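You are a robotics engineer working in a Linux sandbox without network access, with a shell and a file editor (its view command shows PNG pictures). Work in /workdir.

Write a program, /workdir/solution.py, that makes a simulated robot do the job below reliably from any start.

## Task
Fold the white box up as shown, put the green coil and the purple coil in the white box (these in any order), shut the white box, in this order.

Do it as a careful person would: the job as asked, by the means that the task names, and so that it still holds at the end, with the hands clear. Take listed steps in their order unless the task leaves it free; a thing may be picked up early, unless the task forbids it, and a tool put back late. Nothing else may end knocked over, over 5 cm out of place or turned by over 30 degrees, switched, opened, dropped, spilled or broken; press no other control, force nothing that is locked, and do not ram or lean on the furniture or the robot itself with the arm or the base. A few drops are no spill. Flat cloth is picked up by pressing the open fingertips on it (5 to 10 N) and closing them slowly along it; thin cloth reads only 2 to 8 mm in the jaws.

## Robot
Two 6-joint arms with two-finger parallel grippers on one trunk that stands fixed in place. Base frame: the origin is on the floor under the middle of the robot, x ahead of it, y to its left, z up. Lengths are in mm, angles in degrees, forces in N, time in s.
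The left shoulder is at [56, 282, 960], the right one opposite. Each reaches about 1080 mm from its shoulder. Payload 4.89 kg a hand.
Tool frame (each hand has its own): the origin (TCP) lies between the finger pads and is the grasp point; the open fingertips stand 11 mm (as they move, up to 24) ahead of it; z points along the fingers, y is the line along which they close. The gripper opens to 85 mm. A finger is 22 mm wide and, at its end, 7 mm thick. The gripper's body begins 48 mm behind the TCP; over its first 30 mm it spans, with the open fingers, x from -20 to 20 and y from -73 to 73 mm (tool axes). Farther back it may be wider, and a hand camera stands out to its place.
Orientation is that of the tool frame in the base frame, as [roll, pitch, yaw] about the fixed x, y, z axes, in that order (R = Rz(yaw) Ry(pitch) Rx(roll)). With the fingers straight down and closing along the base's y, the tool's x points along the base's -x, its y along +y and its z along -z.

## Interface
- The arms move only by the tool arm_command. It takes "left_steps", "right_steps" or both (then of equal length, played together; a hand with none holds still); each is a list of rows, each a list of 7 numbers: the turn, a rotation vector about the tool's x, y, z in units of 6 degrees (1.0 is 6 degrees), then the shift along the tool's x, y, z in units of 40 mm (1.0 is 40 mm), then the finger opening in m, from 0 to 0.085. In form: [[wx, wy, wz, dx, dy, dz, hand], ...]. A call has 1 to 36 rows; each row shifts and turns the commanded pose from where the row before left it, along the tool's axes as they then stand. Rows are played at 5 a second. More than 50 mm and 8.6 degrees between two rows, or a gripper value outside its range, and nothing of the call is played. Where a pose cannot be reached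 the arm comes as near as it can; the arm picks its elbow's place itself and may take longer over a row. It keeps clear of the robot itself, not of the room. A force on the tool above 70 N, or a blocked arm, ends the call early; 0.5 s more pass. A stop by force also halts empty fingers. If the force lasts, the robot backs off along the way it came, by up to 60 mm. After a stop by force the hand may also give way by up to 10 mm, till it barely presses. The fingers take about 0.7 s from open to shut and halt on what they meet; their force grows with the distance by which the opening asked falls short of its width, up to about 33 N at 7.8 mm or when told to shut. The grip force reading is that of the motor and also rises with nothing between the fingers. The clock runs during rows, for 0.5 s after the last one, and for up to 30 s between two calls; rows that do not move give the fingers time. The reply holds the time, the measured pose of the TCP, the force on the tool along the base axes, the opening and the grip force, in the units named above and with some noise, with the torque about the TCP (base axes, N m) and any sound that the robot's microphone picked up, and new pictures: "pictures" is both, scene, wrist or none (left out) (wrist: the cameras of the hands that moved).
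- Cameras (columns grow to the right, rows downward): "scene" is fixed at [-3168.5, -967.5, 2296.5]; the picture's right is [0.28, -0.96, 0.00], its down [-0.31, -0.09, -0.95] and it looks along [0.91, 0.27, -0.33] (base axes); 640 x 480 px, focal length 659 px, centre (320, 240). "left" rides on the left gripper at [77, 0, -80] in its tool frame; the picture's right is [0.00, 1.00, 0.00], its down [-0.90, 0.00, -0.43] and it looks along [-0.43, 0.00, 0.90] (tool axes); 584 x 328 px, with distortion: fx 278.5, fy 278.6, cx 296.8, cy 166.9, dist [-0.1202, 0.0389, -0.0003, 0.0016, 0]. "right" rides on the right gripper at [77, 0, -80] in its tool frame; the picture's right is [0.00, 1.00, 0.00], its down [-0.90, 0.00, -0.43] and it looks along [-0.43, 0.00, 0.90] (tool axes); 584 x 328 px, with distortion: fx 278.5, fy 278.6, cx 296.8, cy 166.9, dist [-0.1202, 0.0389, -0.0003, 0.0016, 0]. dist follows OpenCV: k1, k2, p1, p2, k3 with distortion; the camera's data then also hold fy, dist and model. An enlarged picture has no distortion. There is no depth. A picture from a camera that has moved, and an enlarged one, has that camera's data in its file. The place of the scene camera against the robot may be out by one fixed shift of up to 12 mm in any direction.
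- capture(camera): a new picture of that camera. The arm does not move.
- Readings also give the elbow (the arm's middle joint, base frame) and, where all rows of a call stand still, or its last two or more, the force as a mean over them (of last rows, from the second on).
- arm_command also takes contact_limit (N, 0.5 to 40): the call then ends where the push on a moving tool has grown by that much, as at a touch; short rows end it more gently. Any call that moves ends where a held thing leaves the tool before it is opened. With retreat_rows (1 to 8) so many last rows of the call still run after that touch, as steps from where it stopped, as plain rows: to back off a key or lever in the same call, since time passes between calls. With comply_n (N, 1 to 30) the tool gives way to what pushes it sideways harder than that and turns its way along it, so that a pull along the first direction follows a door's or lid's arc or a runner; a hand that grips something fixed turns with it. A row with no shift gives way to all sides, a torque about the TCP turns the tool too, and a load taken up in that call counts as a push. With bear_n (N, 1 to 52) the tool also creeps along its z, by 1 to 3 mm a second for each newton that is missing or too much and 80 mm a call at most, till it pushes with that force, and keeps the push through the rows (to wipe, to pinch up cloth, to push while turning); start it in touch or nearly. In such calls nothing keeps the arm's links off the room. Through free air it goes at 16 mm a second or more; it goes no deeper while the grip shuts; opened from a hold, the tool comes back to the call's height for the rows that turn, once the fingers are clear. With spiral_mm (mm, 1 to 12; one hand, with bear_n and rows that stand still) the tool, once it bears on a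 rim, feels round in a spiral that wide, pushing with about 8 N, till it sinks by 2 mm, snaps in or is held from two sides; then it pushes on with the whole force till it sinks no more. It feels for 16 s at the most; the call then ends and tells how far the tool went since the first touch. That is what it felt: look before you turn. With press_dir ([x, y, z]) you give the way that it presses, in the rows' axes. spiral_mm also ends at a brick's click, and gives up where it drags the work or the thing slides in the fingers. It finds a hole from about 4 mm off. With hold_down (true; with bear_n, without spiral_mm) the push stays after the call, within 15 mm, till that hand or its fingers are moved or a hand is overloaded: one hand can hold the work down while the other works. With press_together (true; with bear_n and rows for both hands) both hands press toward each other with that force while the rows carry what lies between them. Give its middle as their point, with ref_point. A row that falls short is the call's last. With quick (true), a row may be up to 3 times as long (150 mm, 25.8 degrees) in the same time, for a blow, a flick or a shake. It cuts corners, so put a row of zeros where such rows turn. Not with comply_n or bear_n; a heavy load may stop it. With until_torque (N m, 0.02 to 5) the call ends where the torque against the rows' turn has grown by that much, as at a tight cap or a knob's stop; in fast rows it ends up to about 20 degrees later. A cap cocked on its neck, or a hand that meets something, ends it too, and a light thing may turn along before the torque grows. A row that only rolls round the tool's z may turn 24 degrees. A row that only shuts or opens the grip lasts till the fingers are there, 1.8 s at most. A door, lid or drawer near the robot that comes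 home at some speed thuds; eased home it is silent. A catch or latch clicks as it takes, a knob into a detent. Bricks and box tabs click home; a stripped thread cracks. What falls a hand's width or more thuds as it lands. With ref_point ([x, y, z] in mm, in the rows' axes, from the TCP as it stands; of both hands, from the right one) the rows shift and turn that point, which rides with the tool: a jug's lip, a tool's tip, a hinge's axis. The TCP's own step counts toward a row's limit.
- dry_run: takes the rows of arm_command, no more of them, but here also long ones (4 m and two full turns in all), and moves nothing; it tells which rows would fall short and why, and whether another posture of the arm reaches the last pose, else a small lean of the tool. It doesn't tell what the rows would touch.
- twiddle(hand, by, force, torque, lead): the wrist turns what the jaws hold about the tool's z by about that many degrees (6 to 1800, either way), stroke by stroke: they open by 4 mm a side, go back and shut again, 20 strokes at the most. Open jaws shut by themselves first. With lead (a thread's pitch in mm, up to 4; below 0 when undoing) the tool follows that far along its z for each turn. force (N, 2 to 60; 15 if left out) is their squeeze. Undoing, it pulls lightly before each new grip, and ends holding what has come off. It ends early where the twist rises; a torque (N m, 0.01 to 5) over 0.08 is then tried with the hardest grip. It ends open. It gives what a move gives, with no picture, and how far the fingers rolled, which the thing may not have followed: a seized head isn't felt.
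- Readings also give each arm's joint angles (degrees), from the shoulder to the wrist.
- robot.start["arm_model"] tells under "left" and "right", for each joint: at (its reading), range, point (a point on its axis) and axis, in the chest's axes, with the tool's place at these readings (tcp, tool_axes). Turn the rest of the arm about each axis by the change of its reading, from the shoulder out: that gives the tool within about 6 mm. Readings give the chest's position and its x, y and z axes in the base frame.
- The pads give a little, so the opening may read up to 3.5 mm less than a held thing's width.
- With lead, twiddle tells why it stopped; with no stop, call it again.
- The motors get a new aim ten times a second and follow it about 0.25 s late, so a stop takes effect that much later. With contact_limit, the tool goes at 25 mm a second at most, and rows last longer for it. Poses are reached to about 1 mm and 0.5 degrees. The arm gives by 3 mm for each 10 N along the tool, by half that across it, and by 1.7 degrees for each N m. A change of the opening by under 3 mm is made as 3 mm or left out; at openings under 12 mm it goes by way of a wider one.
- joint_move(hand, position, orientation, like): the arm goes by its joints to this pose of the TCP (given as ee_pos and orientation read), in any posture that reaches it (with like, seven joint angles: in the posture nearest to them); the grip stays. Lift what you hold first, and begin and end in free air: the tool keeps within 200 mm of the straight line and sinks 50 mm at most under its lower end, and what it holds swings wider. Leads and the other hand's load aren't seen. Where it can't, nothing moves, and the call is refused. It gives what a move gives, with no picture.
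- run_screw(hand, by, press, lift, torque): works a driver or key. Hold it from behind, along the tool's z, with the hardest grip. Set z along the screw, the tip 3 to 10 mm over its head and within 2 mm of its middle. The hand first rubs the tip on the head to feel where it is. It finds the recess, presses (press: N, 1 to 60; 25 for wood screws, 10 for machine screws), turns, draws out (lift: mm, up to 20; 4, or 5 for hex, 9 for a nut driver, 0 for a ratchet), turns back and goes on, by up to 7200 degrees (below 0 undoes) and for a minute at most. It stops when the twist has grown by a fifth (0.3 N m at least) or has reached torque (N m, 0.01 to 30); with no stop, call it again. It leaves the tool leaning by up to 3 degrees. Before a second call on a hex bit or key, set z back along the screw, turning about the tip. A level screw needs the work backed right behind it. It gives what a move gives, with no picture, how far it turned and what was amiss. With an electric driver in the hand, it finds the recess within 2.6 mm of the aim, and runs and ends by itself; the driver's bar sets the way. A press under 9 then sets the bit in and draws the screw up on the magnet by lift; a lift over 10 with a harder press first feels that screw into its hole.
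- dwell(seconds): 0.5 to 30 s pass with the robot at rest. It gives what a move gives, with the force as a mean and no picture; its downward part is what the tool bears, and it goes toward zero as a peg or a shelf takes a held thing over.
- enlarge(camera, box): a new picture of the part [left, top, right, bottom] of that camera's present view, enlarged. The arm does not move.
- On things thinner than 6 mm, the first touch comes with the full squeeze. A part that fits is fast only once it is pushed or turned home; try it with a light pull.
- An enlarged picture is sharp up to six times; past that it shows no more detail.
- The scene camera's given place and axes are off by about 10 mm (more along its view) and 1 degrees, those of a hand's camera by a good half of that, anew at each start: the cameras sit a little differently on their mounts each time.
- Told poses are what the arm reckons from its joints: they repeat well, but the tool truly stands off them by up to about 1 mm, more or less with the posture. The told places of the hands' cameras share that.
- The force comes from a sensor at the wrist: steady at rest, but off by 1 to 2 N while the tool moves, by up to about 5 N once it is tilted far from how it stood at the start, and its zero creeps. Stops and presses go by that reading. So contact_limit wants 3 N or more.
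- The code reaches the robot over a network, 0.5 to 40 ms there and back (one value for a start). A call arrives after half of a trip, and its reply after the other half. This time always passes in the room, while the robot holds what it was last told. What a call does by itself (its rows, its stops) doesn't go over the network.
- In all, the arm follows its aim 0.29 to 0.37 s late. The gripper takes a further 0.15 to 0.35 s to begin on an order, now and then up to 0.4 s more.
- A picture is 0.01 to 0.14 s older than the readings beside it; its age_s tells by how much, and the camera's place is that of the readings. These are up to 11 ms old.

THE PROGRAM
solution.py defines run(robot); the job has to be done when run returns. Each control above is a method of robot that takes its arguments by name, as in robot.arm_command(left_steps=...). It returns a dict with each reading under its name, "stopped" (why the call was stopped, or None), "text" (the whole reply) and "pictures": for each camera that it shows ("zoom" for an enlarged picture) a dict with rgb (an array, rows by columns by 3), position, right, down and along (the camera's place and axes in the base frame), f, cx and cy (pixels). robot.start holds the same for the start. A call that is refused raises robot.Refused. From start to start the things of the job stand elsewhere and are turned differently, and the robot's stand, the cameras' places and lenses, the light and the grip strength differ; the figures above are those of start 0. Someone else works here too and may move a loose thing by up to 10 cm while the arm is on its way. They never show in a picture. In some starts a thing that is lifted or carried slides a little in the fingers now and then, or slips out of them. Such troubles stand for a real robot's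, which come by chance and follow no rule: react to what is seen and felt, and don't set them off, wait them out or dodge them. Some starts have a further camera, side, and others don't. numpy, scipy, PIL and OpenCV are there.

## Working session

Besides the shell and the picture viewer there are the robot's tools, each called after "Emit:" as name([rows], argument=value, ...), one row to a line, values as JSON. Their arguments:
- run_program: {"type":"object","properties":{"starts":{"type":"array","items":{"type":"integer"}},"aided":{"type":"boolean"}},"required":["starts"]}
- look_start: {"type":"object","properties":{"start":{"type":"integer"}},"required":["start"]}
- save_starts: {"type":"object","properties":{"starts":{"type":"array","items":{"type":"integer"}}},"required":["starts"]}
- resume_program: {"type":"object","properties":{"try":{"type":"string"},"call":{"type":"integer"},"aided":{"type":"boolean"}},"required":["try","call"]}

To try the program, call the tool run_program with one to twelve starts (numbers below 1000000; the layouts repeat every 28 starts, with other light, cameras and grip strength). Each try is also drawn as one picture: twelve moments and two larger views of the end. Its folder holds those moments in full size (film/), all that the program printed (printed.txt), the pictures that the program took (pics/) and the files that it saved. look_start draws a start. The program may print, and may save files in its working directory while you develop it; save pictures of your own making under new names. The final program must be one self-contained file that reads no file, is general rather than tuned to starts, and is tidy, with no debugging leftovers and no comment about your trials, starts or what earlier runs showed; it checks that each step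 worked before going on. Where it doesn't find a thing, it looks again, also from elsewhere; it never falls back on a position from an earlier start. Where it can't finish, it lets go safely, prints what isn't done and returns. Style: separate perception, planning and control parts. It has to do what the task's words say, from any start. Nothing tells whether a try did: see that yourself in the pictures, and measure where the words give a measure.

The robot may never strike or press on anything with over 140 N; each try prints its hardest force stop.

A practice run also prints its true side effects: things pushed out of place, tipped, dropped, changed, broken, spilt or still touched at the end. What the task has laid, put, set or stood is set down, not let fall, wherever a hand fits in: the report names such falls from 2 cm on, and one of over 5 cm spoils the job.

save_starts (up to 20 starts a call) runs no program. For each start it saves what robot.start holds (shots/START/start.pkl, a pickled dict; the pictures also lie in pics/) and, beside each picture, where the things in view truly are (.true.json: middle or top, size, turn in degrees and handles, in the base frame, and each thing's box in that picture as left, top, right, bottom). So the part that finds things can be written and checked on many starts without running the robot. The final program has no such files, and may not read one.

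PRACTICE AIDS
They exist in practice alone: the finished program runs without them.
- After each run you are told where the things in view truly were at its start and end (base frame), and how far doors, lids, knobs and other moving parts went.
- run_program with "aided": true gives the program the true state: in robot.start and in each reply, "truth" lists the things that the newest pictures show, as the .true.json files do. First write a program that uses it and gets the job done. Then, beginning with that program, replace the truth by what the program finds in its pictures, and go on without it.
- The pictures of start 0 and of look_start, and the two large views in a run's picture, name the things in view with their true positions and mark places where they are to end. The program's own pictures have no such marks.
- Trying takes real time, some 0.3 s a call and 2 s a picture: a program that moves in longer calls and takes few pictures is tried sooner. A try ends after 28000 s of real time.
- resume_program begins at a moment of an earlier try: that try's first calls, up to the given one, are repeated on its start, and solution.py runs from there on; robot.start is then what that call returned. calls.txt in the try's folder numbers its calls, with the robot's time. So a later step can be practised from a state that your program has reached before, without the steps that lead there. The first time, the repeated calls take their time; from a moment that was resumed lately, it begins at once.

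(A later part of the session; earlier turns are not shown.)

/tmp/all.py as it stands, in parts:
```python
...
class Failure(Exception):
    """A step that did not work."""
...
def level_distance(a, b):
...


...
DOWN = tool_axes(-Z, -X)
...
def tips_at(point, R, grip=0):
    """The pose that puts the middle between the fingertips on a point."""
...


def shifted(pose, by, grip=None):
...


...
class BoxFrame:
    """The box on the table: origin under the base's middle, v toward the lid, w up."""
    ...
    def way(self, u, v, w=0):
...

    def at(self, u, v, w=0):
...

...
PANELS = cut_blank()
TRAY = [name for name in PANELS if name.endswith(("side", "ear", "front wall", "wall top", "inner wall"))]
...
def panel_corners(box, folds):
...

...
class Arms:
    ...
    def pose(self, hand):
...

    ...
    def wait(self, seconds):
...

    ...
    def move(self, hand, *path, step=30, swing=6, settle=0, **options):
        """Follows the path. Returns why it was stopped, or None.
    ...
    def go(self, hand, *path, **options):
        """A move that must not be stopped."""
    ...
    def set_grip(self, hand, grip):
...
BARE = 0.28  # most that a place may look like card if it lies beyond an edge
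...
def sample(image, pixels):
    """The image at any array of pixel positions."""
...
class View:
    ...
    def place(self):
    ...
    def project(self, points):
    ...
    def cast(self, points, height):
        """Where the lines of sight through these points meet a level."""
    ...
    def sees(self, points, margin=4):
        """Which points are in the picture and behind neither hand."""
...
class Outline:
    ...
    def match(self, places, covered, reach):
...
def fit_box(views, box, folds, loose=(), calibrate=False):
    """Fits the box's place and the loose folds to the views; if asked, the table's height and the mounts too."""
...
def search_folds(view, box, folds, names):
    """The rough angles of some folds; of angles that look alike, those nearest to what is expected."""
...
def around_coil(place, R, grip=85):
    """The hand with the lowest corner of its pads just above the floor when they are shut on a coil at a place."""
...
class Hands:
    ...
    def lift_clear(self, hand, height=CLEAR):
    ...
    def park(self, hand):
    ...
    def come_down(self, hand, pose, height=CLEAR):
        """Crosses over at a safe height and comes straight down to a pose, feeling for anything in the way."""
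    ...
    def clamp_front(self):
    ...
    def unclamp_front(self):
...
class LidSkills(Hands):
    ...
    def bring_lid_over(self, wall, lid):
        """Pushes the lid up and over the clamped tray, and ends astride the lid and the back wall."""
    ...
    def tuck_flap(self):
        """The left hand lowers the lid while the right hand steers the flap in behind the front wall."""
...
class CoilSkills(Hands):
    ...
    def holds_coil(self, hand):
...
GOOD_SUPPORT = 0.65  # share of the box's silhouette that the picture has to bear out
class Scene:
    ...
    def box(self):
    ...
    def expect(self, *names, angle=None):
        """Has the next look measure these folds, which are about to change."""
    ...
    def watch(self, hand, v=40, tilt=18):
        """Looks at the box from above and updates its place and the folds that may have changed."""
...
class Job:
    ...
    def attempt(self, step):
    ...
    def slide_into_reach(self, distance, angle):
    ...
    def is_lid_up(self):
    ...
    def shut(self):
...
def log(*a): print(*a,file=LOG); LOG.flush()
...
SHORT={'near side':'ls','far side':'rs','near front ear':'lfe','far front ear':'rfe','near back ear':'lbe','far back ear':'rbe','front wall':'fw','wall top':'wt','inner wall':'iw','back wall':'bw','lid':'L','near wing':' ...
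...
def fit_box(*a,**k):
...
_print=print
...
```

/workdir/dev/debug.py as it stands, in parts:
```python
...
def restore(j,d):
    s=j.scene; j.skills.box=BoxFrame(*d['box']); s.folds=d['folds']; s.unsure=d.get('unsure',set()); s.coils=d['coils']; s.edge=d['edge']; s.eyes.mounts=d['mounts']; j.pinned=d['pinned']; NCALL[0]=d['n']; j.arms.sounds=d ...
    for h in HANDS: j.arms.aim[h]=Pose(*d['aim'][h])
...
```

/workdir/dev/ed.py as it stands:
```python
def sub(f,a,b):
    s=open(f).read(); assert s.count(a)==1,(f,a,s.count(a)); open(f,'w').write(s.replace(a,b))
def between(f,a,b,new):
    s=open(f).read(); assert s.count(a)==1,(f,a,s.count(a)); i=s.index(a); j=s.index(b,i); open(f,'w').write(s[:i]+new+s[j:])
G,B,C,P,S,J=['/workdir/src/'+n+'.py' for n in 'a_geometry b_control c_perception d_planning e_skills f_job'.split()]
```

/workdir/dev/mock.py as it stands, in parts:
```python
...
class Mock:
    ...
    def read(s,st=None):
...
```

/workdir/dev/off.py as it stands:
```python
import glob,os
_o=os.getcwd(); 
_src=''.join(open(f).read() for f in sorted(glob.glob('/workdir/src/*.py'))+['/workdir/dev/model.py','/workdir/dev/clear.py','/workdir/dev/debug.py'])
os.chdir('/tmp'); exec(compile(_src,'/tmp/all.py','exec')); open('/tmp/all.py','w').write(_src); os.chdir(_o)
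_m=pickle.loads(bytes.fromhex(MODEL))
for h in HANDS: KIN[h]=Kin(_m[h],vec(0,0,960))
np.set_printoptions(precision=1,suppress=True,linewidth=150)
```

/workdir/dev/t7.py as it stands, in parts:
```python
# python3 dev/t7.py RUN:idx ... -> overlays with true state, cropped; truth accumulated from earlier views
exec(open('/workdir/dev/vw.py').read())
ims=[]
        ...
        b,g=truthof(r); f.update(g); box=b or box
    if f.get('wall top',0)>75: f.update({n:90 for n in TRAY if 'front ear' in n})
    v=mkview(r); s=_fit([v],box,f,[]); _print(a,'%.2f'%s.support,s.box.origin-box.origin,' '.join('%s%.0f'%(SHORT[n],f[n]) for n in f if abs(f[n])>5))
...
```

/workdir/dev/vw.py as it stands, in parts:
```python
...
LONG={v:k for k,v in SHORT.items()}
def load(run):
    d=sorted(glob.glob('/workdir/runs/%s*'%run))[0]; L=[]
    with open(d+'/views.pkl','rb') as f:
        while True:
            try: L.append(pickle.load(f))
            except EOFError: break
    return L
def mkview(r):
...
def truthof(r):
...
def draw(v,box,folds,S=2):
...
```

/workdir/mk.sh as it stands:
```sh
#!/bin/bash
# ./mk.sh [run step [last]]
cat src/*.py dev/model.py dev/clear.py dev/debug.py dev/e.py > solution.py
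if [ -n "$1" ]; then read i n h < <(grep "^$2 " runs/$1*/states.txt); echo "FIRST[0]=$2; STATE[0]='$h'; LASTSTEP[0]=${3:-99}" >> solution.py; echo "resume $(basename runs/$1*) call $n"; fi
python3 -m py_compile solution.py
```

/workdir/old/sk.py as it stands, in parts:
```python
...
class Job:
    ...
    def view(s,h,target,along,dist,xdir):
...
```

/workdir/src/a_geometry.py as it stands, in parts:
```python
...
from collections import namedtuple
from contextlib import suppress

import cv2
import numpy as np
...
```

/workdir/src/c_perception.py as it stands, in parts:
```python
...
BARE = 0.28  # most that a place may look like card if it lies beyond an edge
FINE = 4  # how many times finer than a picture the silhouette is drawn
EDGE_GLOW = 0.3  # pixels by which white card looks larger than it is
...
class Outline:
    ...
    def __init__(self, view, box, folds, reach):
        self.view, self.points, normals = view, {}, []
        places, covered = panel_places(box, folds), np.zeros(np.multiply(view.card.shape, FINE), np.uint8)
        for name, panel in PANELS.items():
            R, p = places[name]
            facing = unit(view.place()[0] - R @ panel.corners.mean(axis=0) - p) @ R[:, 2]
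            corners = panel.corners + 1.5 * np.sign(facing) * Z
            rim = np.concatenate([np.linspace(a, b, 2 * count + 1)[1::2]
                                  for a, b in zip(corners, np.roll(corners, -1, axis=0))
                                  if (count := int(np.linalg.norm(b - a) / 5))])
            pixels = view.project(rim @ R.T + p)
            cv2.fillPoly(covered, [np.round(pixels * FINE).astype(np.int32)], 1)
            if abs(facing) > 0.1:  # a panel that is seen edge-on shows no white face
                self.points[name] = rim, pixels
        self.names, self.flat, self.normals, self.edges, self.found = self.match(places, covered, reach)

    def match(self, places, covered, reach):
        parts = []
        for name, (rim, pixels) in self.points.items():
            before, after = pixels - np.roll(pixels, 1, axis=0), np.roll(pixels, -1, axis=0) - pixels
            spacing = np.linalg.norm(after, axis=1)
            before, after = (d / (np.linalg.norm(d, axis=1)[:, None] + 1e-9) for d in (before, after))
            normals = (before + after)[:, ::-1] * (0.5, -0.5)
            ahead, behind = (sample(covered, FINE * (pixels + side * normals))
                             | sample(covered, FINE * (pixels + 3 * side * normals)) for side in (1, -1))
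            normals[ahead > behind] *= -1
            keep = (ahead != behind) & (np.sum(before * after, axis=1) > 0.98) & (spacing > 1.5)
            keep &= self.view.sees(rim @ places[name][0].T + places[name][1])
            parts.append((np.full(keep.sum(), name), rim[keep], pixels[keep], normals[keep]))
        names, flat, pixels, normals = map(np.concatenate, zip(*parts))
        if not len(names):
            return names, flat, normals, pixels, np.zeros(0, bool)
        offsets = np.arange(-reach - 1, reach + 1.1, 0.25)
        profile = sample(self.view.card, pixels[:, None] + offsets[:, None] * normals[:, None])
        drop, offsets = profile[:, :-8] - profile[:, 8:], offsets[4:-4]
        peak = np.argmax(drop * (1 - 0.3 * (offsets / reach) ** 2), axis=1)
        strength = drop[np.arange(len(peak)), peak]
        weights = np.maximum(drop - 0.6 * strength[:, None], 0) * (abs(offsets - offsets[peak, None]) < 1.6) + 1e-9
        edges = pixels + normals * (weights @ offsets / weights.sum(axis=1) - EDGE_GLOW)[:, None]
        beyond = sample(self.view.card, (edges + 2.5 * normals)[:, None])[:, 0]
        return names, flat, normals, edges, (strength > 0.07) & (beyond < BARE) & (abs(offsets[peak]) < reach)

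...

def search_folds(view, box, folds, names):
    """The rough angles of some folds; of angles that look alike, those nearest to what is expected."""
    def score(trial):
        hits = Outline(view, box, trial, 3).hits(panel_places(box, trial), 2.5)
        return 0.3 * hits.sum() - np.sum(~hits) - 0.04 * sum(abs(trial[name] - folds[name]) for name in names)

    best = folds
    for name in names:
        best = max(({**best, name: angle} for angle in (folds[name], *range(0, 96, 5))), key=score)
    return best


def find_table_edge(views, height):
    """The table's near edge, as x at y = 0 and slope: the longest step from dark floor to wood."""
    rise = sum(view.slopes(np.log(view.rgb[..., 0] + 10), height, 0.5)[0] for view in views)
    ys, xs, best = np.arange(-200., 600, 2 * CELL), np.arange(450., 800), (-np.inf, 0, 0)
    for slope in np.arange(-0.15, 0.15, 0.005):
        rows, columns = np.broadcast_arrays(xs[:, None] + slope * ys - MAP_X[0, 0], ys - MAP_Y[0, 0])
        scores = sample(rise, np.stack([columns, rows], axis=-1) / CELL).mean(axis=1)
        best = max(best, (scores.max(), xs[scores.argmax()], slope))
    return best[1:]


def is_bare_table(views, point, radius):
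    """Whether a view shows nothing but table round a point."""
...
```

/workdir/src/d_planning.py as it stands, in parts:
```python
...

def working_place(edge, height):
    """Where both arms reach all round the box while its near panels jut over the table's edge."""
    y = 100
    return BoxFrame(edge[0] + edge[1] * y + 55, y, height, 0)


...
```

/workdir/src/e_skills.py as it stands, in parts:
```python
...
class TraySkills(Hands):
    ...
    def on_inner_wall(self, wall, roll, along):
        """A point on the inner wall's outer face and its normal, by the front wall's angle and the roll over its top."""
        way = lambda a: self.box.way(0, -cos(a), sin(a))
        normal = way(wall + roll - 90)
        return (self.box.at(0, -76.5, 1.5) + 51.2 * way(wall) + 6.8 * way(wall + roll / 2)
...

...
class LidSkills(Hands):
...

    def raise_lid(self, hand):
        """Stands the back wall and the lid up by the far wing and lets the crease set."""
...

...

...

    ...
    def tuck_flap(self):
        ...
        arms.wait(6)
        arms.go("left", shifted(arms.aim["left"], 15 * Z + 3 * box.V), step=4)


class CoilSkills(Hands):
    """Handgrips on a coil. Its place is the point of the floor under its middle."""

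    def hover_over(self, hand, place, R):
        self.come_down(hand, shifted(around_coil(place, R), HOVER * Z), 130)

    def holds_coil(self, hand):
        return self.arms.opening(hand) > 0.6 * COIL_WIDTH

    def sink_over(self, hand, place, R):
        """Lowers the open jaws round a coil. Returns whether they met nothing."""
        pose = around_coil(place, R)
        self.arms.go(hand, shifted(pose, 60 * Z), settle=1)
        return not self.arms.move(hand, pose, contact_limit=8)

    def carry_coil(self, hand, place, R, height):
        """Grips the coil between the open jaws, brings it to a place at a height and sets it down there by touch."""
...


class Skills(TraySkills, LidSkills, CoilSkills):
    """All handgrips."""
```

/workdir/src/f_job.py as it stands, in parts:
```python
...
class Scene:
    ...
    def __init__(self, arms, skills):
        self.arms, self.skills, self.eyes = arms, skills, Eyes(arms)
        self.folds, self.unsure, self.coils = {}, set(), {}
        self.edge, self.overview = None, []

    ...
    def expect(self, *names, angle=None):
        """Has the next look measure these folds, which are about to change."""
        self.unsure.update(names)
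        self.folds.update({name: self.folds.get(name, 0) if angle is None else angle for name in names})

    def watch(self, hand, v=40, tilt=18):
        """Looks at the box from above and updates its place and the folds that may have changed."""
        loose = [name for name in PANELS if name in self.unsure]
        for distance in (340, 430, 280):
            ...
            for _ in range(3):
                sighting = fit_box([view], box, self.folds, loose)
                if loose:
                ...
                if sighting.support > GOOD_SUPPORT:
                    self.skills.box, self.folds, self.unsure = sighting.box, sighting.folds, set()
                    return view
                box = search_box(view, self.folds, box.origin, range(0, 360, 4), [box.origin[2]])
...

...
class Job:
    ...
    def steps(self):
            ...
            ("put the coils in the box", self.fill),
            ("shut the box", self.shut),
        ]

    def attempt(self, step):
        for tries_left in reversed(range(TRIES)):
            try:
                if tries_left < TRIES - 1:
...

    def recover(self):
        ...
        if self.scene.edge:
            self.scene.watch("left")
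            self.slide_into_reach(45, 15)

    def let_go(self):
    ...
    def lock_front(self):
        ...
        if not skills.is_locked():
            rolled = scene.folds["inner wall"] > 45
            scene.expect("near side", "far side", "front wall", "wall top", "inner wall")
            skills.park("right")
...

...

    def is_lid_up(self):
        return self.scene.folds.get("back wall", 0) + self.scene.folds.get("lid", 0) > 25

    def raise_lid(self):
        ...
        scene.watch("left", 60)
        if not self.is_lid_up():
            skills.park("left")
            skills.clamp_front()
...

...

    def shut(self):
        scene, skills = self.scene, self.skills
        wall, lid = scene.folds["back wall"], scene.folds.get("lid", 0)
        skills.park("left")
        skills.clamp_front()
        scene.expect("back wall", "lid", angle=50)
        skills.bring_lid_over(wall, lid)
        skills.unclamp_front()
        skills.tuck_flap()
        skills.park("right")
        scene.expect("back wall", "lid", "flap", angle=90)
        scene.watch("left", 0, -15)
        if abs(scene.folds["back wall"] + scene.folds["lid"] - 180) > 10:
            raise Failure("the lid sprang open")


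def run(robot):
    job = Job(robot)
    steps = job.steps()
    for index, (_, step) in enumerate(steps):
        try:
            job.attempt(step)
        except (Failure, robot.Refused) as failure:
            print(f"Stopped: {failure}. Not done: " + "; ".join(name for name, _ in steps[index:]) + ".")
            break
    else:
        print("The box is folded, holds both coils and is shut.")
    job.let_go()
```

View /workdir/pics/a.png

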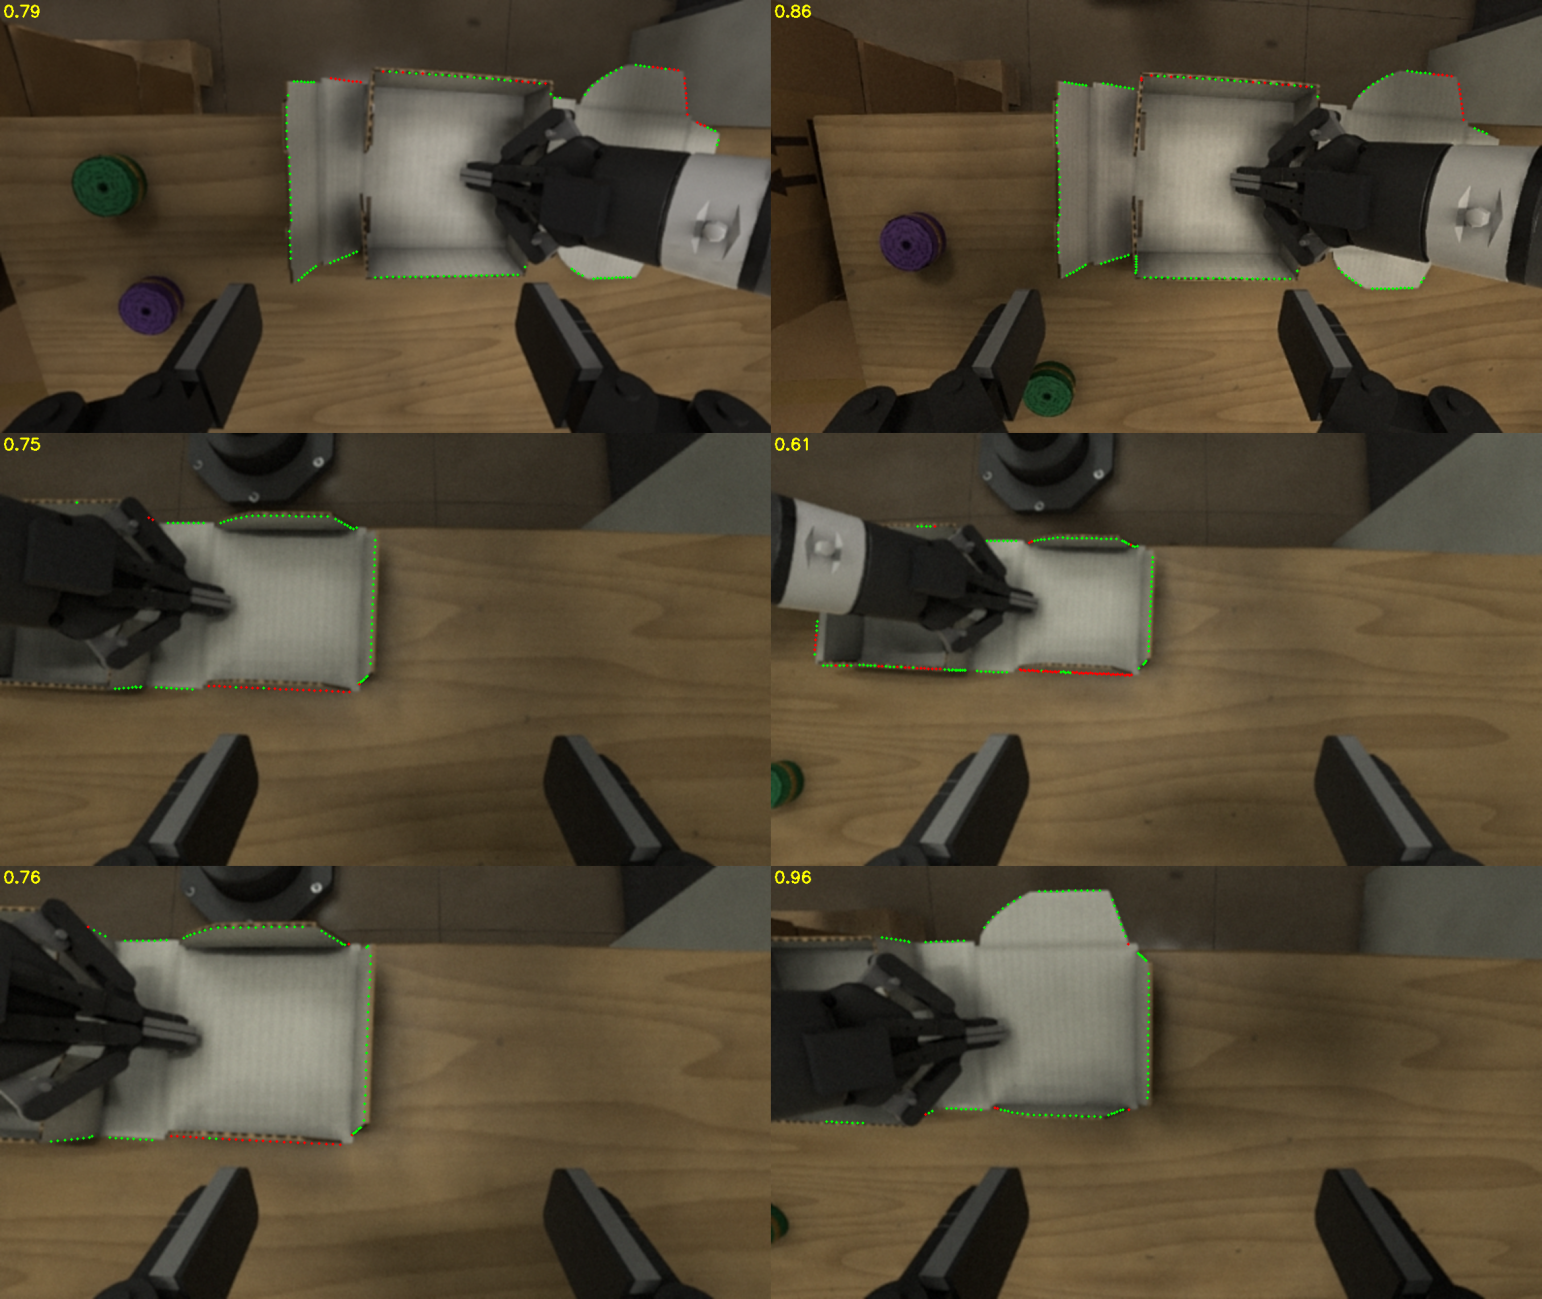

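```bash
cd /workdir && grep -B7 -A22 "slipped" runs/057_start1/log.txt | grep -v "^rise\|^park" | cut -c1-200 | head -26; grep -h "COIL" runs/057_start*/log.txt | awk '{print $NF}' | tr '\n' ' '
```

```text
hover_over:1104 #454 t=1168 R p[732.9,-219.3,866.6] e[0.5,-1.1,-0.4] F[0.5,-0.1,0.2] o85.0 | oF[0.6,-0.3,-0.1]  
  COIL green [732.1,-217.7,738.7] err [-1.9,1.3,-13.3]
sink_over:1112 #456 t=1169 R p[732.2,-218.8,821.5] e[0.1,-1.1,-0.5] F[0.7,-0.3,0.2] o85.0 | oF[0.2,-0.9,-0.2]  
sink_over:1113 #457 t=1172 R p[732.3,-219.2,761.6] e[0.2,-1.5,-0.4] F[0.3,0.1,0.1] o85.0 | oF[0.9,-0.5,-0.4]  
  COIL green [731.0,-217.9,738.7] err [-3.0,1.1,-13.3]
carry_coil:1118 #459 t=1175 R p[732.2,-219.2,761.6] e[0.1,-1.5,-0.4] F[0.3,-0.1,0.2] o54.0 | oF[0.6,-0.6,-0.5]  
carry_coil:1122 #461 t=1178 R p[732.1,-217.4,826.5] e[0.0,0.3,0.5] F[0.6,-0.4,-0.3] o0.0 | oF[0.2,-1.1,-0.1]  
  PRINT Trying again: the coil slipped out of the jaws.
look:580 #464 t=1186 L p[705.8,141.5,978.9] e[-0.4,-0.6,0.1] F[-0.4,-1.6,0.6] o85.0 | oF[0.4,0.0,-0.1]  
  SEE [657.1,101.8,738.7] y-0.5 err [-0.9,-1.2,-1.3] 0.5 sup0.91 
hover_over:1104 #467 t=1192 R p[731.8,-218.8,869.6] e[0.8,-0.9,0.9] F[0.5,-0.1,0.2] o84.8 | oF[0.1,-0.8,-0.3]  
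hover_over:1104 #468 t=1193 R p[731.6,-218.7,867.3] e[0.6,-0.8,0.3] F[0.6,-0.4,0.3] o84.8 | oF[0.1,-0.7,-0.5]  
  COIL green [732.2,-218.6,738.7] err [-1.8,0.4,-13.3]
sink_over:1112 #470 t=1195 R p[733.0,-219.7,822.2] e[0.8,-1.1,0.2] F[0.7,-0.1,0.2] o84.8 | oF[-0.1,-0.8,-0.2]  
sink_over:1113 #471 t=1198 R p[733.0,-219.6,762.8] e[0.8,-1.0,0.8] F[0.5,-0.1,-0.1] o84.8 | oF[-0.1,-1.4,-0.2]  
  COIL green [731.1,-218.7,738.7] err [-2.9,0.3,-13.3]
carry_coil:1118 #473 t=1200 R p[733.0,-219.6,762.9] e[0.8,-1.0,0.9] F[0.5,-0.1,0.1] o54.0 | oF[0.1,-0.9,-0.4]  
carry_coil:1122 #474 t=1201 R p[732.9,-219.8,826.3] e[0.7,-1.2,0.3] F[0.4,0.2,-0.7] o54.0 | oF[0.2,-0.9,-0.5]  
carry_coil:1124 #475 t=1204 R p[691.0,103.5,826.4] e[1.9,-1.0,0.4] F[0.6,-0.2,-0.4] o54.0 | oF[0.4,-1.1,-0.7]  
carry_coil:1126 #476 t=1208 R p[691.4,103.3,765.9] e[0.0,0.0,0.0] F[0.6,0.0,1.3] o54.0 | oF[0.0,-0.8,-0.6] row 14 (right hand): F changed by as much as was a 
carry_coil:1131 #477 t=1210 R p[691.4,103.3,765.9] e[0.0,0.0,0.0] F[0.5,-0.2,0.4] o70.8 | oF[0.1,-0.9,-0.5]  
carry_coil:1132 #478 t=1212 R p[691.7,103.5,868.7] e[0.3,0.2,0.0] F[0.4,0.3,-0.3] o70.8 | oF[0.4,-1.0,-0.6]  
look:580 #481 t=1221 L p[705.6,121.1,978.7] e[-0.2,-0.7,-0.1] F[-0.5,-1.6,0.7] o85.0 | oF[0.4,0.2,0.4]  
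  SEE [656.7,101.9,738.7] y-0.5 err [-1.3,-1.1,-1.3] 0.5 sup0.88 bw43/41
  COIL green [691.4,102.7,741.7] err [-0.6,-0.3,-13.3]
[0.5,-0.7,-11.4] [1.2,-1.2,-11.4] [-0.8,-0.4,-11.4] [-2.3,-0.2,-11.4] [-0.1,0.0,-11.6] [0.9,-1.4,-11.6] [-0.2,-0.8,-11.6] [-2.4,-0.9,-11.6] [-1.1,0.4,-11.6] [-0.9,0.7,-11.6] [-2.1,0.8,-11.6] [0.8,-0.3,-11.6] [-0.2,0.4,-11.6] [-1.3,0.6,-11.6] [-0.0,-0.1,-11.6] [-0.9,0.5,-13.5] [0.1,-0.3,-13.5] [-1.6,0.8,-13.3] [-0.5,0.0,-13.3] [-1.9,1.3,-13.3] [-3.0,1.1,-13.3] [-1.8,0.4,-13.3] [-2.9,0.3,-13.3] [-0.6,-0.3,-13.3] [-1.4,0.3,-13.3] [-2.7,0.6,-13.3] [-0.5,-0.9,-13.3] None [-0.0,1.2,-12.0] [0.9,1.4,-12.0] [-0.2,1.2,-12.0] [-1.9,1.4,-12.0] [-0.1,0.3,-12.6] [1.4,1.1,-12.6] [0.7,0.2,-12.6] [-0.8,0.8,-12.6] [-0.5,0.6,-12.6] [-2.0,0.7,-12.6] [1.0,0.5,-12.6] [-0.2,0.8,-12.6] [-1.4,0.7,-12.6] [0.9,0.2,-12.6] [-0.6,0.4,-11.0] [-0.1,1.1,-11.0] [-0.5,-0.2,-11.0] [-1.6,0.1,-11.0] [-0.6,0.5,-12.2] [-0.0,0.3,-12.2] [2.3,0.5,-12.2] [-0.3,0.9,-12.2] [-1.0,0.7,-12.2] [-1.9,0.8,-12.2] [1.0,0.9,-12.2] [-0.9,0.8,-12.2] [-2.3,0.8,-12.2] [0.8,0.6,-12.2] [-0.3,-1.1,-12.2] [0.1,0.0,-12.2] [-1.6,-0.4,-12.2] [-2.7,-0.1,-12.2] [-0.9,0.3,-12.2] [-2.4,0.3,-12.2] [-0.5,-0.8,-12.5] [-0.2,0.5,-12.5] [-2.6,-0.8,-12.8] [-1.7,-1.6,-12.8] [-1.4,-0.2,-12.8] [-1.8,-0.2,-12.8] [-1.3,0.3,-12.8] [-1.9,0.6,-12.8] [-1.5,-0.6,-12.8] [-1.2,0.2,-12.8] [-1.0,-0.3,-12.8] [-1.8,-0.6,-12.8] [0.5,0.7,-12.8] [-1.1,-0.2,-12.8] None [-2.0,-0.3,-12.8] [-1.7,-0.4,-12.8] [-2.2,-0.2,-12.8] [-1.1,-0.1,-12.8] 
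```

```bash
cd /workdir && python3 - <<'E'
exec(open('dev/ed.py').read())
between(C,'def search_folds','def find_table_edge','''def search_folds(view, box, folds, names):
    """The rough angles of some folds: those expected, unless others cover clearly more card and less else."""
    size, cell = 200, 2
    ticks = np.arange(-size, size) * cell
    points = box.origin + np.stack(np.meshgrid(ticks, ticks, [0]), axis=-1)[:, :, 0]
    likeness = np.clip(sample(view.card, view.project(points)) / BARE - 1, -1, 1) * view.sees(points)

    def score(trial):
        shape = np.zeros(likeness.shape, np.uint8)
        for corners in panel_corners(box, trial):
            cells = (view.cast(corners, box.origin[2]) - box.origin)[:, :2] / cell + size
            cv2.fillPoly(shape, [np.round(16 * cells).astype(np.int32)], 1, shift=4)
        changes = [abs(trial[name] - folds[name]) for name in names]
        return cell ** 2 * likeness[shape > 0].sum() - sum(DOUBT + 3 * change for change in changes if change)

    best = folds
    for name in names:
        pair = [name, *[child for child in names if PANELS[child].parent == name][:1]]
        options = product(*[(folds[each], *range(0, 96, 6)) for each in pair])
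        best = max(({**best, **dict(zip(pair, angles))} for angles in options), key=score)
    return best


''')
sub(C,'FINE = 4 ','DOUBT = 250  # area of picture, as mm2 on the table, that has to speak against an expected fold\nFINE = 4 ')
sub(G,'from contextlib import suppress\n','from contextlib import suppress\nfrom itertools import product\n')
sub(C,'''            if abs(facing) > 0.1:  # a panel that is seen edge-on shows no white face
                self.points[name] = rim, pixels
''','''            if abs(facing) > 0.1:
                self.points[name] = rim, pixels
            elif folds.get(name):  # seen edge-on, it shows its brown core and blurs the edges next to it
                cv2.polylines(blurred, [np.round(pixels).astype(np.int32)], True, 1, 7)
''')
sub(C,'''        for name, panel in PANELS.items():
            R, p = places[name]
            facing''','''        blurred = np.zeros(view.card.shape, np.uint8)
        for name, panel in PANELS.items():
            R, p = places[name]
            facing''')
sub(C,'self.match(places, covered, reach)','self.match(places, covered, blurred, reach)')
sub(C,'def match(self, places, covered, reach)','def match(self, places, covered, blurred, reach)')
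sub(C,"keep &= self.view.sees(rim @ places[name][0].T + places[name][1])","keep &= self.view.sees(rim @ places[name][0].T + places[name][1]) & (sample(blurred, pixels) == 0)")
E
cat > dev/t6.py <<'E'
# replay the looks that measured folds: python3 dev/t6.py RUN...   (N = negative test: same fold expected in the look before)
exec(open('/workdir/dev/vw.py').read())
import multiprocessing as mp
EXP={'ls':88,'rs':88,'fw':46,'iw':22,'wt':5,'lf':70,'llw':95,'rlw':95,'bw':41,'L':0}
def load(run):
    L=[]
    with open('/workdir/runs/%s/views.pkl'%run,'rb') as f:
        while True:
            try: L.append(pickle.load(f))
            except EOFError: return L
def job(a):
    run,i,names,neg=a; L=load(run); f={}; box=None
    for r in L[:i+1]:
        b,g=truthof(r); f.update(g); box=b or box
    if f.get('wall top',0)>75: f.update({n:90 for n in TRAY if 'front ear' in n})
    if 'fw' in names and 'wt' not in names: names=names+['wt']
    known=dict(f); loose=set(LONG[n] for n in names)
    for n in names:
        known[LONG[n]]=90 if 'L' in names and 'lf' in names else EXP.get(n,84)
        if n in('ls','rs') and len(names)>1: known[LONG[n]]=84
        if n in('ls','rs'):
            for e in('front','back'):
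                k=LONG[n].replace('side',e+' ear')
                if f.get(k,0)<5 and k not in loose: known[k]=-15
    loose=[n for n in PANELS if n in loose]; v=mkview(L[i]); b0=box; box=BoxFrame(*(box.origin+(3,-2,0)),box.yaw+1.5)
    t=_time.time(); s=_fit([v],box,known,loose); s=_fit([v],s.box,search_folds(v,s.box,known,loose),loose); t=_time.time()-t
    if 'L' in names and 'lf' in names: loose.remove('flap')
    bad=[abs(s.folds[n]-f.get(n,0))>(20 if 'ear' in n or n in('wall top','inner wall') else 8) for n in loose]
    return any(bad),s.support,t,'%s%s:%d sup%.2f d%.1f '%('N '*neg,run,i,s.support,level_distance(s.box.origin,b0.origin))+' '.join('%s%.0f/%.0f%s'%(SHORT[n],s.folds[n],f.get(n,0),'*'*int(k)) for n,k in zip(loose,bad))
J=[]
for run in sorted(sum([[os.path.basename(d) for d in glob.glob('/workdir/runs/%s*'%a)] for a in sys.argv[1:]],[])):
    L=load(run); ns=[r['n'] for r in L]; n=0; prev=None
    for line in open('/workdir/runs/%s/log.txt'%run):
        m=re.search(r' #(\d+) ',line)
        if m: n=int(m.group(1))
        if 'SEE' in line and n+1 in ns:
            names=re.findall(r' ([a-zA-Z]+)-?\d+/',line)
            if names:
                J.append((run,ns.index(n+1),names,0))
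                if prev is not None and len(names) in(1,2,4) and names!=['bw'] and len(J)%3==0: J.append((run,prev,names,1))
            prev=ns.index(n+1)
seen=set(); J=[j for j in J if (j[0],tuple(j[2]),j[3]) not in seen and not seen.add((j[0],tuple(j[2]),j[3]))]
with mp.Pool(os.cpu_count()) as p: Rs=p.map(job,J)
for bad,sup,t,s in Rs:
    if bad or sup<.74 or os.environ.get('ALL'): _print(s)
_print(len(Rs),'looks',sum(r[0] for r in Rs),'bad; support %.2f; time %.1f max %.1f'%(np.mean([r[1] for r in Rs]),np.mean([r[2] for r in Rs]),max(r[2] for r in Rs)))
E
nproc; time python3 dev/t6.py 057 055
```

```text
2
055_start0:32 sup0.87 d0.7 ls82/81 lbe84/50* rs70/70 rbe80/80
N 055_start0:31 sup0.87 d0.5 ls89/88 lbe84/-19* rs87/86 rbe84/-13*
N 055_start0:40 sup0.92 d0.7 rlw36/0*
055_start1:38 sup0.88 d1.5 rs53/4*
N 055_start1:38 sup0.88 d1.5 rs53/4*
N 055_start1:42 sup0.95 d1.6 ls88/87 lbe84/-15* rs88/87 rbe84/-13*
055_start1:50 sup0.93 d1.0 rlw48/5*
N 055_start1:49 sup0.81 d0.5 rlw39/0*
N 055_start11:31 sup0.91 d1.2 ls88/87 lbe84/-15* rs87/87 rbe84/-13*
N 055_start11:35 sup0.91 d0.7 ls83/82 lfe84/-15* rs71/70 rfe84/-12*
N 055_start11:39 sup0.81 d1.5 lf30/0*
N 055_start11:41 sup0.93 d0.6 llw25/0*
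N 055_start12:33 sup0.89 d1.0 ls88/87 lbe84/-13* rs87/86 rbe84/-12*
055_start12:36 sup0.76 d0.1 ls71/70 lfe-17/77* rs79/79 rfe84/86
055_start12:39 sup0.77 d0.4 ls73/72 lfe-18/88*
N 055_start12:38 sup0.73 d0.2 ls71/70 lfe-23/77*
N 055_start12:42 sup0.87 d1.9 lf28/0*
055_start12:44 sup0.90 d2.5 rlw47/0*
N 055_start12:44 sup0.90 d2.5 rlw47/0*
N 055_start25:33 sup0.85 d0.5 rs40/0*
N 055_start25:37 sup0.91 d0.8 ls89/87 lbe84/-16* rs86/86 rbe84/-12*
N 055_start25:44 sup0.89 d0.8 rlw35/0*
N 055_start9:34 sup0.89 d0.4 rs44/0*
N 055_start9:38 sup0.92 d0.5 ls87/87 lbe84/-13* rs87/86 rbe84/-13*
055_start9:46 sup0.98 d0.8 rlw46/6*
N 055_start9:45 sup0.95 d0.9 rlw38/0*
N 057_start0:27 sup0.80 d0.6 rs39/0*
N 057_start0:31 sup0.82 d0.6 ls87/87 lbe84/-13* rs86/86 rbe84/-12*
N 057_start0:38 sup0.91 d1.3 rlw34/0*
N 057_start1:34 sup0.82 d2.2 ls40/0*
N 057_start1:38 sup0.90 d1.4 ls83/82 lfe84/-16* rs84/83 rfe84/-13*
057_start1:59 sup0.80 d0.4 bw89/88 L82/93*
N 057_start11:27 sup0.81 d0.7 rs43/0*
N 057_start11:31 sup0.88 d0.6 ls88/87 lbe84/-13* rs87/86 rbe84/-12*
N 057_start11:38 sup0.83 d1.4 rlw38/0*
N 057_start12:27 sup0.84 d0.9 rs40/0*
N 057_start12:31 sup0.89 d1.1 ls88/87 lbe84/-13* rs87/87 rbe84/-13*
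N 057_start12:38 sup0.81 d1.5 rlw35/0*
N 057_start25:36 sup0.81 d1.0 ls83/82 lfe84/-15* rs82/81 rfe84/-11*
057_start25:39 sup0.95 d0.3 fw34/32 wt16/38* iw39/17* ls88/87 rs70/70
N 057_start9:27 sup0.87 d1.0 rs46/0*
N 057_start9:31 sup0.93 d0.4 ls87/87 lbe84/-14* rs88/86 rbe84/-12*
N 057_start9:38 sup0.94 d1.0 rlw38/0*
165 looks 43 bad; support 0.90; time 1.0 max 1.8
real	1m25.388s
user	2m44.671s
sys	0m1.672s
```

```bash
cd /workdir && python3 - <<'E'
exec(open('dev/ed.py').read())
between(C,'def search_folds','    size, cell','''def search_folds(view, box, folds, before):
    """The rough angles of folds that were worked on: those that cover the most card and the least else.

    Of angles that look alike, the expected one goes first and the one from before second.
    """
''')
between(C,'        changes = [abs','def find_table_edge','''        return cell ** 2 * likeness[shape > 0].sum() - sum(doubt(name, trial[name]) for name in before)

    def doubt(name, angle):
        if angle in (folds[name], before[name]):
            return 0 if angle == folds[name] else DOUBT / 2
        return DOUBT + 3 * min(abs(angle - folds[name]), abs(angle - before[name]))

    best = folds
    for name in before:
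        pair = [name, *[child for child in before if PANELS[child].parent == name][:1]]
        options = product(*[(folds[each], before[each], *range(0, 96, 6)) for each in pair])
        best = max(({**best, **dict(zip(pair, angles))} for angles in options), key=score)
    return best


''')
sub(J,'self.folds, self.unsure, self.coils = {}, set(), {}','self.folds, self.unsure, self.coils = {}, {}, {}')
between(J,'        self.unsure.update(names)','    def watch','''        for name in names:
            self.unsure[name] = self.folds.get(name, 0)
            self.folds[name] = self.unsure[name] if angle is None else angle

''')
sub(J,'loose = [name for name in PANELS if name in self.unsure]','loose = {name: self.unsure[name] for name in PANELS if name in self.unsure}')
sub(J,'sighting.folds, set()','sighting.folds, {}')
sub('dev/t6.py',"search_folds(v,s.box,known,loose)","search_folds(v,s.box,known,{n:-15 if 'ear' in n else 88 if 'side' in n and len(loose)>1 else 41 if n=='back wall' and known[n]!=41 else 0 for n in loose})")
sub('dev/debug.py',"s.unsure=d.get('unsure',set())","s.unsure=d['unsure'] if isinstance(d['unsure'],dict) else {n:0 for n in d['unsure']}")
E
time python3 dev/t6.py 057 055
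```

```text
055_start0:32 sup0.87 d0.7 ls82/81 lbe84/50* rs70/70 rbe80/80
055_start12:36 sup0.75 d0.1 ls71/70 lfe-17/77* rs79/79 rfe84/86
055_start12:39 sup0.77 d0.3 ls73/72 lfe-18/88*
N 055_start12:38 sup0.73 d0.2 ls71/70 lfe-24/77*
055_start9:41 sup0.72 d0.2 ls84/81 lfe-15/83* rs81/81 rfe84/83
N 057_start1:38 sup0.92 d1.5 ls83/82 lfe-16/-16 rs84/83 rfe84/-13*
057_start1:59 sup0.80 d0.4 bw89/88 L82/93*
057_start12:34 sup0.77 d0.2 ls82/81 lfe-10/88* rs81/81 rfe84/86
057_start25:39 sup0.95 d0.3 fw34/32 wt16/38* iw39/17* ls88/87 rs70/70
057_start9:34 sup0.72 d0.4 ls84/81 lfe-15/88* rs81/81 rfe84/85
165 looks 10 bad; support 0.90; time 1.0 max 1.6
real	1m24.239s
user	2m44.855s
sys	0m1.549s
```

```bash
cd /workdir && cat > /tmp/t.py <<'E'
exec(open('/workdir/dev/vw.py').read())
ims=[]
for a in sys.argv[1:]:
    run,i=a.split(':'); L=load(run); f={}; box=None
    for r in L[:int(i)+1]:
        b,g=truthof(r); f.update(g); box=b or box
    v=mkview(r); s=_fit([v],box,f,[]); ims.append(draw(v,s.box,s.folds,1))
    k=np.clip(v.card/BARE-1,-1,1); ims.append(cv2.cvtColor(np.uint8(127+127*k),cv2.COLOR_GRAY2BGR))
cv2.imwrite('/workdir/pics/a.png',np.vstack([np.hstack(ims[i:i+2]) for i in range(0,len(ims),2)]))
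E
python3 /tmp/t.py 057_start12:34 057_start9:34 057_start1:59
```

```text
(no output)
```

View /workdir/pics/a.png

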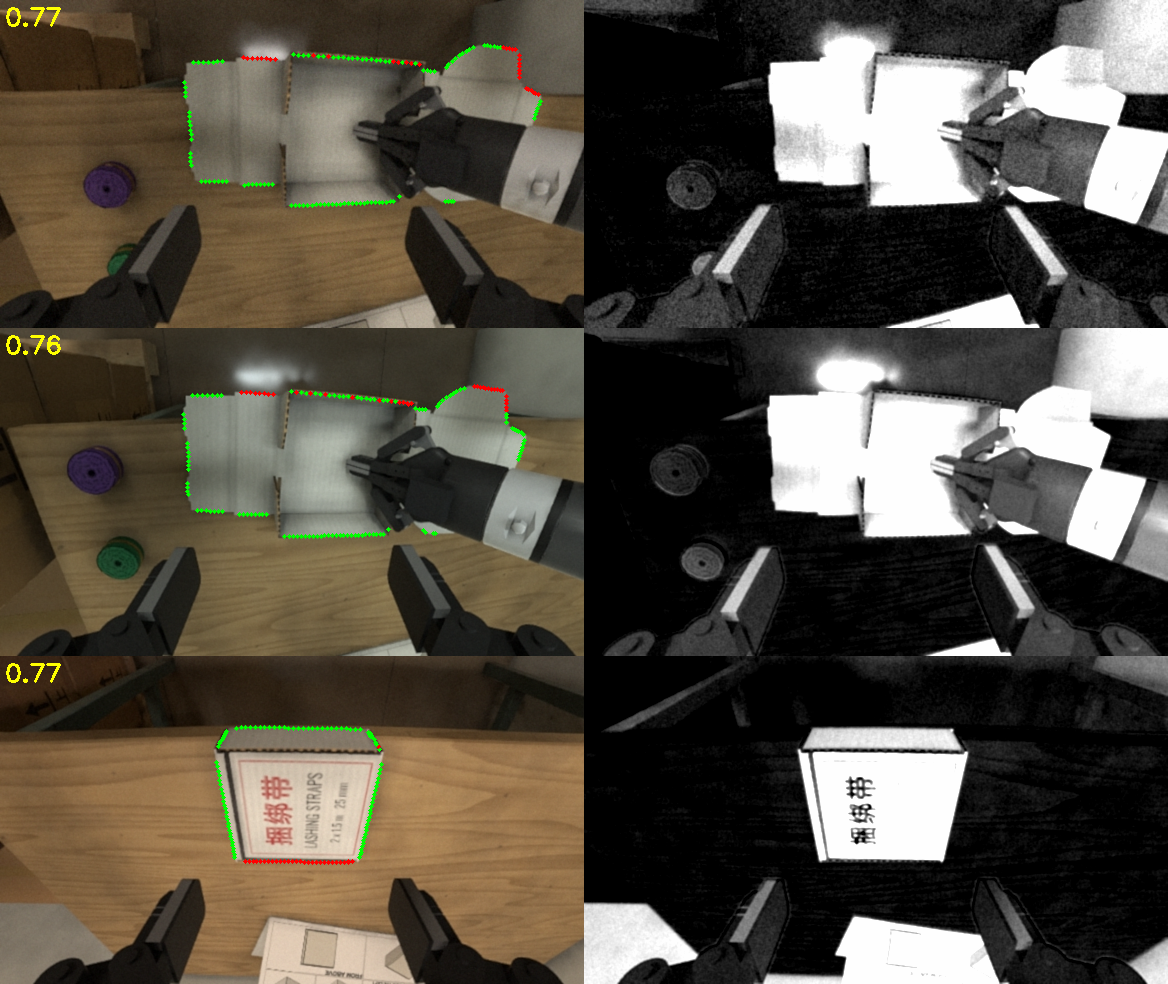

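```bash
cd /workdir && python3 - <<'E'
exec(open('dev/ed.py').read())
sub(C,'def find_table_edge','''def measure_box(view, box, folds, before):
    """Fits the box and the folds that were worked on: as expected, or otherwise if that suits the edges better."""
    expected = fit_box([view], box, folds, before)
    other = fit_box([view], expected.box, search_folds(view, expected.box, folds, before), before)
    return max(other, expected, key=lambda sighting: sighting.support)


def find_table_edge''')
between(J,'                sighting = fit_box([view], box, self.folds, loose)','                    return view','''                sighting = measure_box(view, box, self.folds, loose)
                if sighting.support > GOOD_SUPPORT:
                    self.skills.box, self.folds = sighting.box, sighting.folds
''')
sub(J,'Has the next look measure these folds, which are about to change.','Has the coming looks measure these folds, which are about to change.')
sub(J,'''    def attempt(self, step):
''','''    def attempt(self, step):
        self.scene.unsure.clear()
''')
sub('dev/t6.py',"s=_fit([v],box,known,loose); s=_fit([v],s.box,search_folds(v,s.box,known,{","s=measure_box(v,box,known,({")
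sub('dev/t6.py',"for n in loose}),loose)","for n in loose}))")
E
time python3 dev/t6.py 057 055
```

```text
055_start0:32 sup0.87 d0.7 ls82/81 lbe84/50* rs70/70 rbe80/80
N 057_start1:38 sup0.92 d1.5 ls83/82 lfe-16/-16 rs84/83 rfe84/-13*
N 057_start1:44 sup0.91 d0.5 llw95/0*
057_start1:59 sup0.80 d0.4 bw89/88 L82/93*
165 looks 4 bad; support 0.91; time 1.0 max 1.6
real	1m25.243s
user	2m45.456s
sys	0m1.639s
```

```bash
cd /workdir && python3 - <<'E'
exec(open('dev/ed.py').read())
between(S,'    def carry_coil','class Skills','''    def bring_down(self, hand, pose, height):
        """Carries a coil at a height to over a pose and lowers it by touch. Returns whether it got down there."""
        arms, above = self.arms, shifted(pose, height * Z)
        for goal, options in ((shifted(arms.aim[hand], (above.p - arms.aim[hand].p) * Z), {}), (above, {"settle": 1}),
                              (shifted(pose, -6 * Z), {"contact_limit": 5, "step": 5})):
            arms.move(hand, goal, **options)
            if not self.holds_coil(hand):
                raise Failure("the coil is not in the jaws")
        return arms.pose(hand).p[2] < pose.p[2] + 18

    def carry_coil(self, hand, place, R, height):
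        """Grips the coil between the open jaws and sets it down at a place, or back if something is in the way."""
        arms = self.arms
        arms.set_grip(hand, 0)
        start = arms.aim[hand]
        arrived = self.bring_down(hand, around_coil(place, R, 0), height + self.box.origin[2] - place[2])
        if not arrived:
            self.bring_down(hand, start, height + 15)
        arms.set_grip(hand, 70)
        self.lift_clear(hand, 130)
        if not arrived:
            raise Failure("the coil came down on something")


''')
sub(S,'''        arms.go("left", shifted(arms.aim["left"], 15 * Z + 3 * box.V), step=4)
''','''        arms.go("left", shifted(arms.aim["left"], 15 * Z + 3 * box.V), step=4)

    def press_lid(self, hand):
        """Pushes the lid's front down level with the walls and lets the creases set."""
        self.come_down(hand, tips_at(self.box.at(0, -35, 56), DOWN), 150)
        self.arms.wait(8)
        self.lift_clear(hand)

    def push_back(self, hand, distance):
        """Pushes the finished box away from the table's edge by its near side."""
        beside = self.beside(self.box.at(-78, 0), -self.box.U, DOWN)
        self.come_down(hand, beside(12, 20))
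        self.arms.go(hand, beside(-distance, 20), contact_limit=10)
        self.arms.go(hand, beside(15 - distance, 20))
        self.box = BoxFrame(*self.box.at(distance, 0), self.box.yaw)
''')
sub(J,'''            rolled = scene.folds["inner wall"] > 45
''','''            rolled = scene.folds.get("wall top", 0) + scene.folds["inner wall"] > 70
''')
sub(J,'''            self.scene.watch("left")
            self.slide_into_reach(45, 15)''','''            self.scene.watch("left")
            if self.lid_gap() > 40:
                self.slide_into_reach(45, 15)''')
between(J,'    def is_lid_up','    def raise_lid','''    def lid_gap(self):
        """The angle by which the lid falls short of lying level on the tray."""
        return 180 - self.scene.folds.get("back wall", 0) - self.scene.folds.get("lid", 0)

''')
sub(J,'''        if not self.is_lid_up():
            skills.park("left")''','''        if self.lid_gap() > 155:
            skills.park("left")''')
sub(J,'''        if not self.is_lid_up():
            raise''','''        if self.lid_gap() > 155:
            raise''')
between(J,'    def shut(self)','def run(','''    def shut(self):
        scene, skills = self.scene, self.skills
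        if self.lid_gap() > 25:
            wall, lid = scene.folds["back wall"], scene.folds.get("lid", 0)
            skills.park("left")
            skills.clamp_front()
            scene.expect("back wall", "lid", angle=50)
            skills.bring_lid_over(wall, lid)
            skills.unclamp_front()
            skills.tuck_flap()
            skills.park("right")
            scene.folds["flap"] = 90
            scene.expect("back wall", "lid", angle=90)
        else:
            skills.press_lid("left")
        scene.watch("left", 0, -15)
        if self.lid_gap() > 12:
            raise Failure("the lid is not shut")

    def put_back(self):
        """Leaves the box with all of its base on the table."""
        scene = self.scene
        missing = 95 - inside_edge(scene.edge, scene.box.origin)
        if missing > 10:
            self.skills.push_back("left", missing)
            scene.watch("left", 0, -15)


''')
sub(J,'''            ("shut the box", self.shut),
''','''            ("shut the box", self.shut),
            ("push the box back from the table's edge", self.put_back),
''')
sub(P,'def working_place','''def inside_edge(edge, point):
    """How far behind the table's near edge a point lies."""
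    return point[0] - edge[0] - edge[1] * point[1]


def working_place''')
E
./mk.sh; python3 dev/mock.py 2>&1 | grep -v "^=="; grep -h "COIL" runs/057_start*/log.txt | awk '{print $2,$3}' | uniq | head -0
```

```text
######### 576
   !! gap 123 miss 64 wall 0 park:770 right [791.7,94.7,860.0] [791.7,94.7,970.0]
   !! gap 466 miss 39 wall 342 park:770 left [989.5,104.9,870.0] [989.5,104.9,970.0]
   !! gap 14 miss 0 wall 388 fold_ear:928 left [564.9,219.7,779.0] [583.5,140.3,778.8]
   !! gap 14 miss 0 wall 384 fold_ear:930 left [583.5,140.3,778.8] [584.5,210.9,779.0]
   !! gap 447 miss 15 wall 0 park:770 right [861.0,-35.0,870.0] [861.0,-35.0,970.0]
[391]
######### 690
   !! gap 14 miss 0 wall 385 fold_ear:928 left [677.8,218.6,779.0] [697.7,139.6,778.8]
   !! gap 14 miss 0 wall 381 fold_ear:930 left [697.7,139.6,778.8] [697.5,210.1,779.0]
[725]
```

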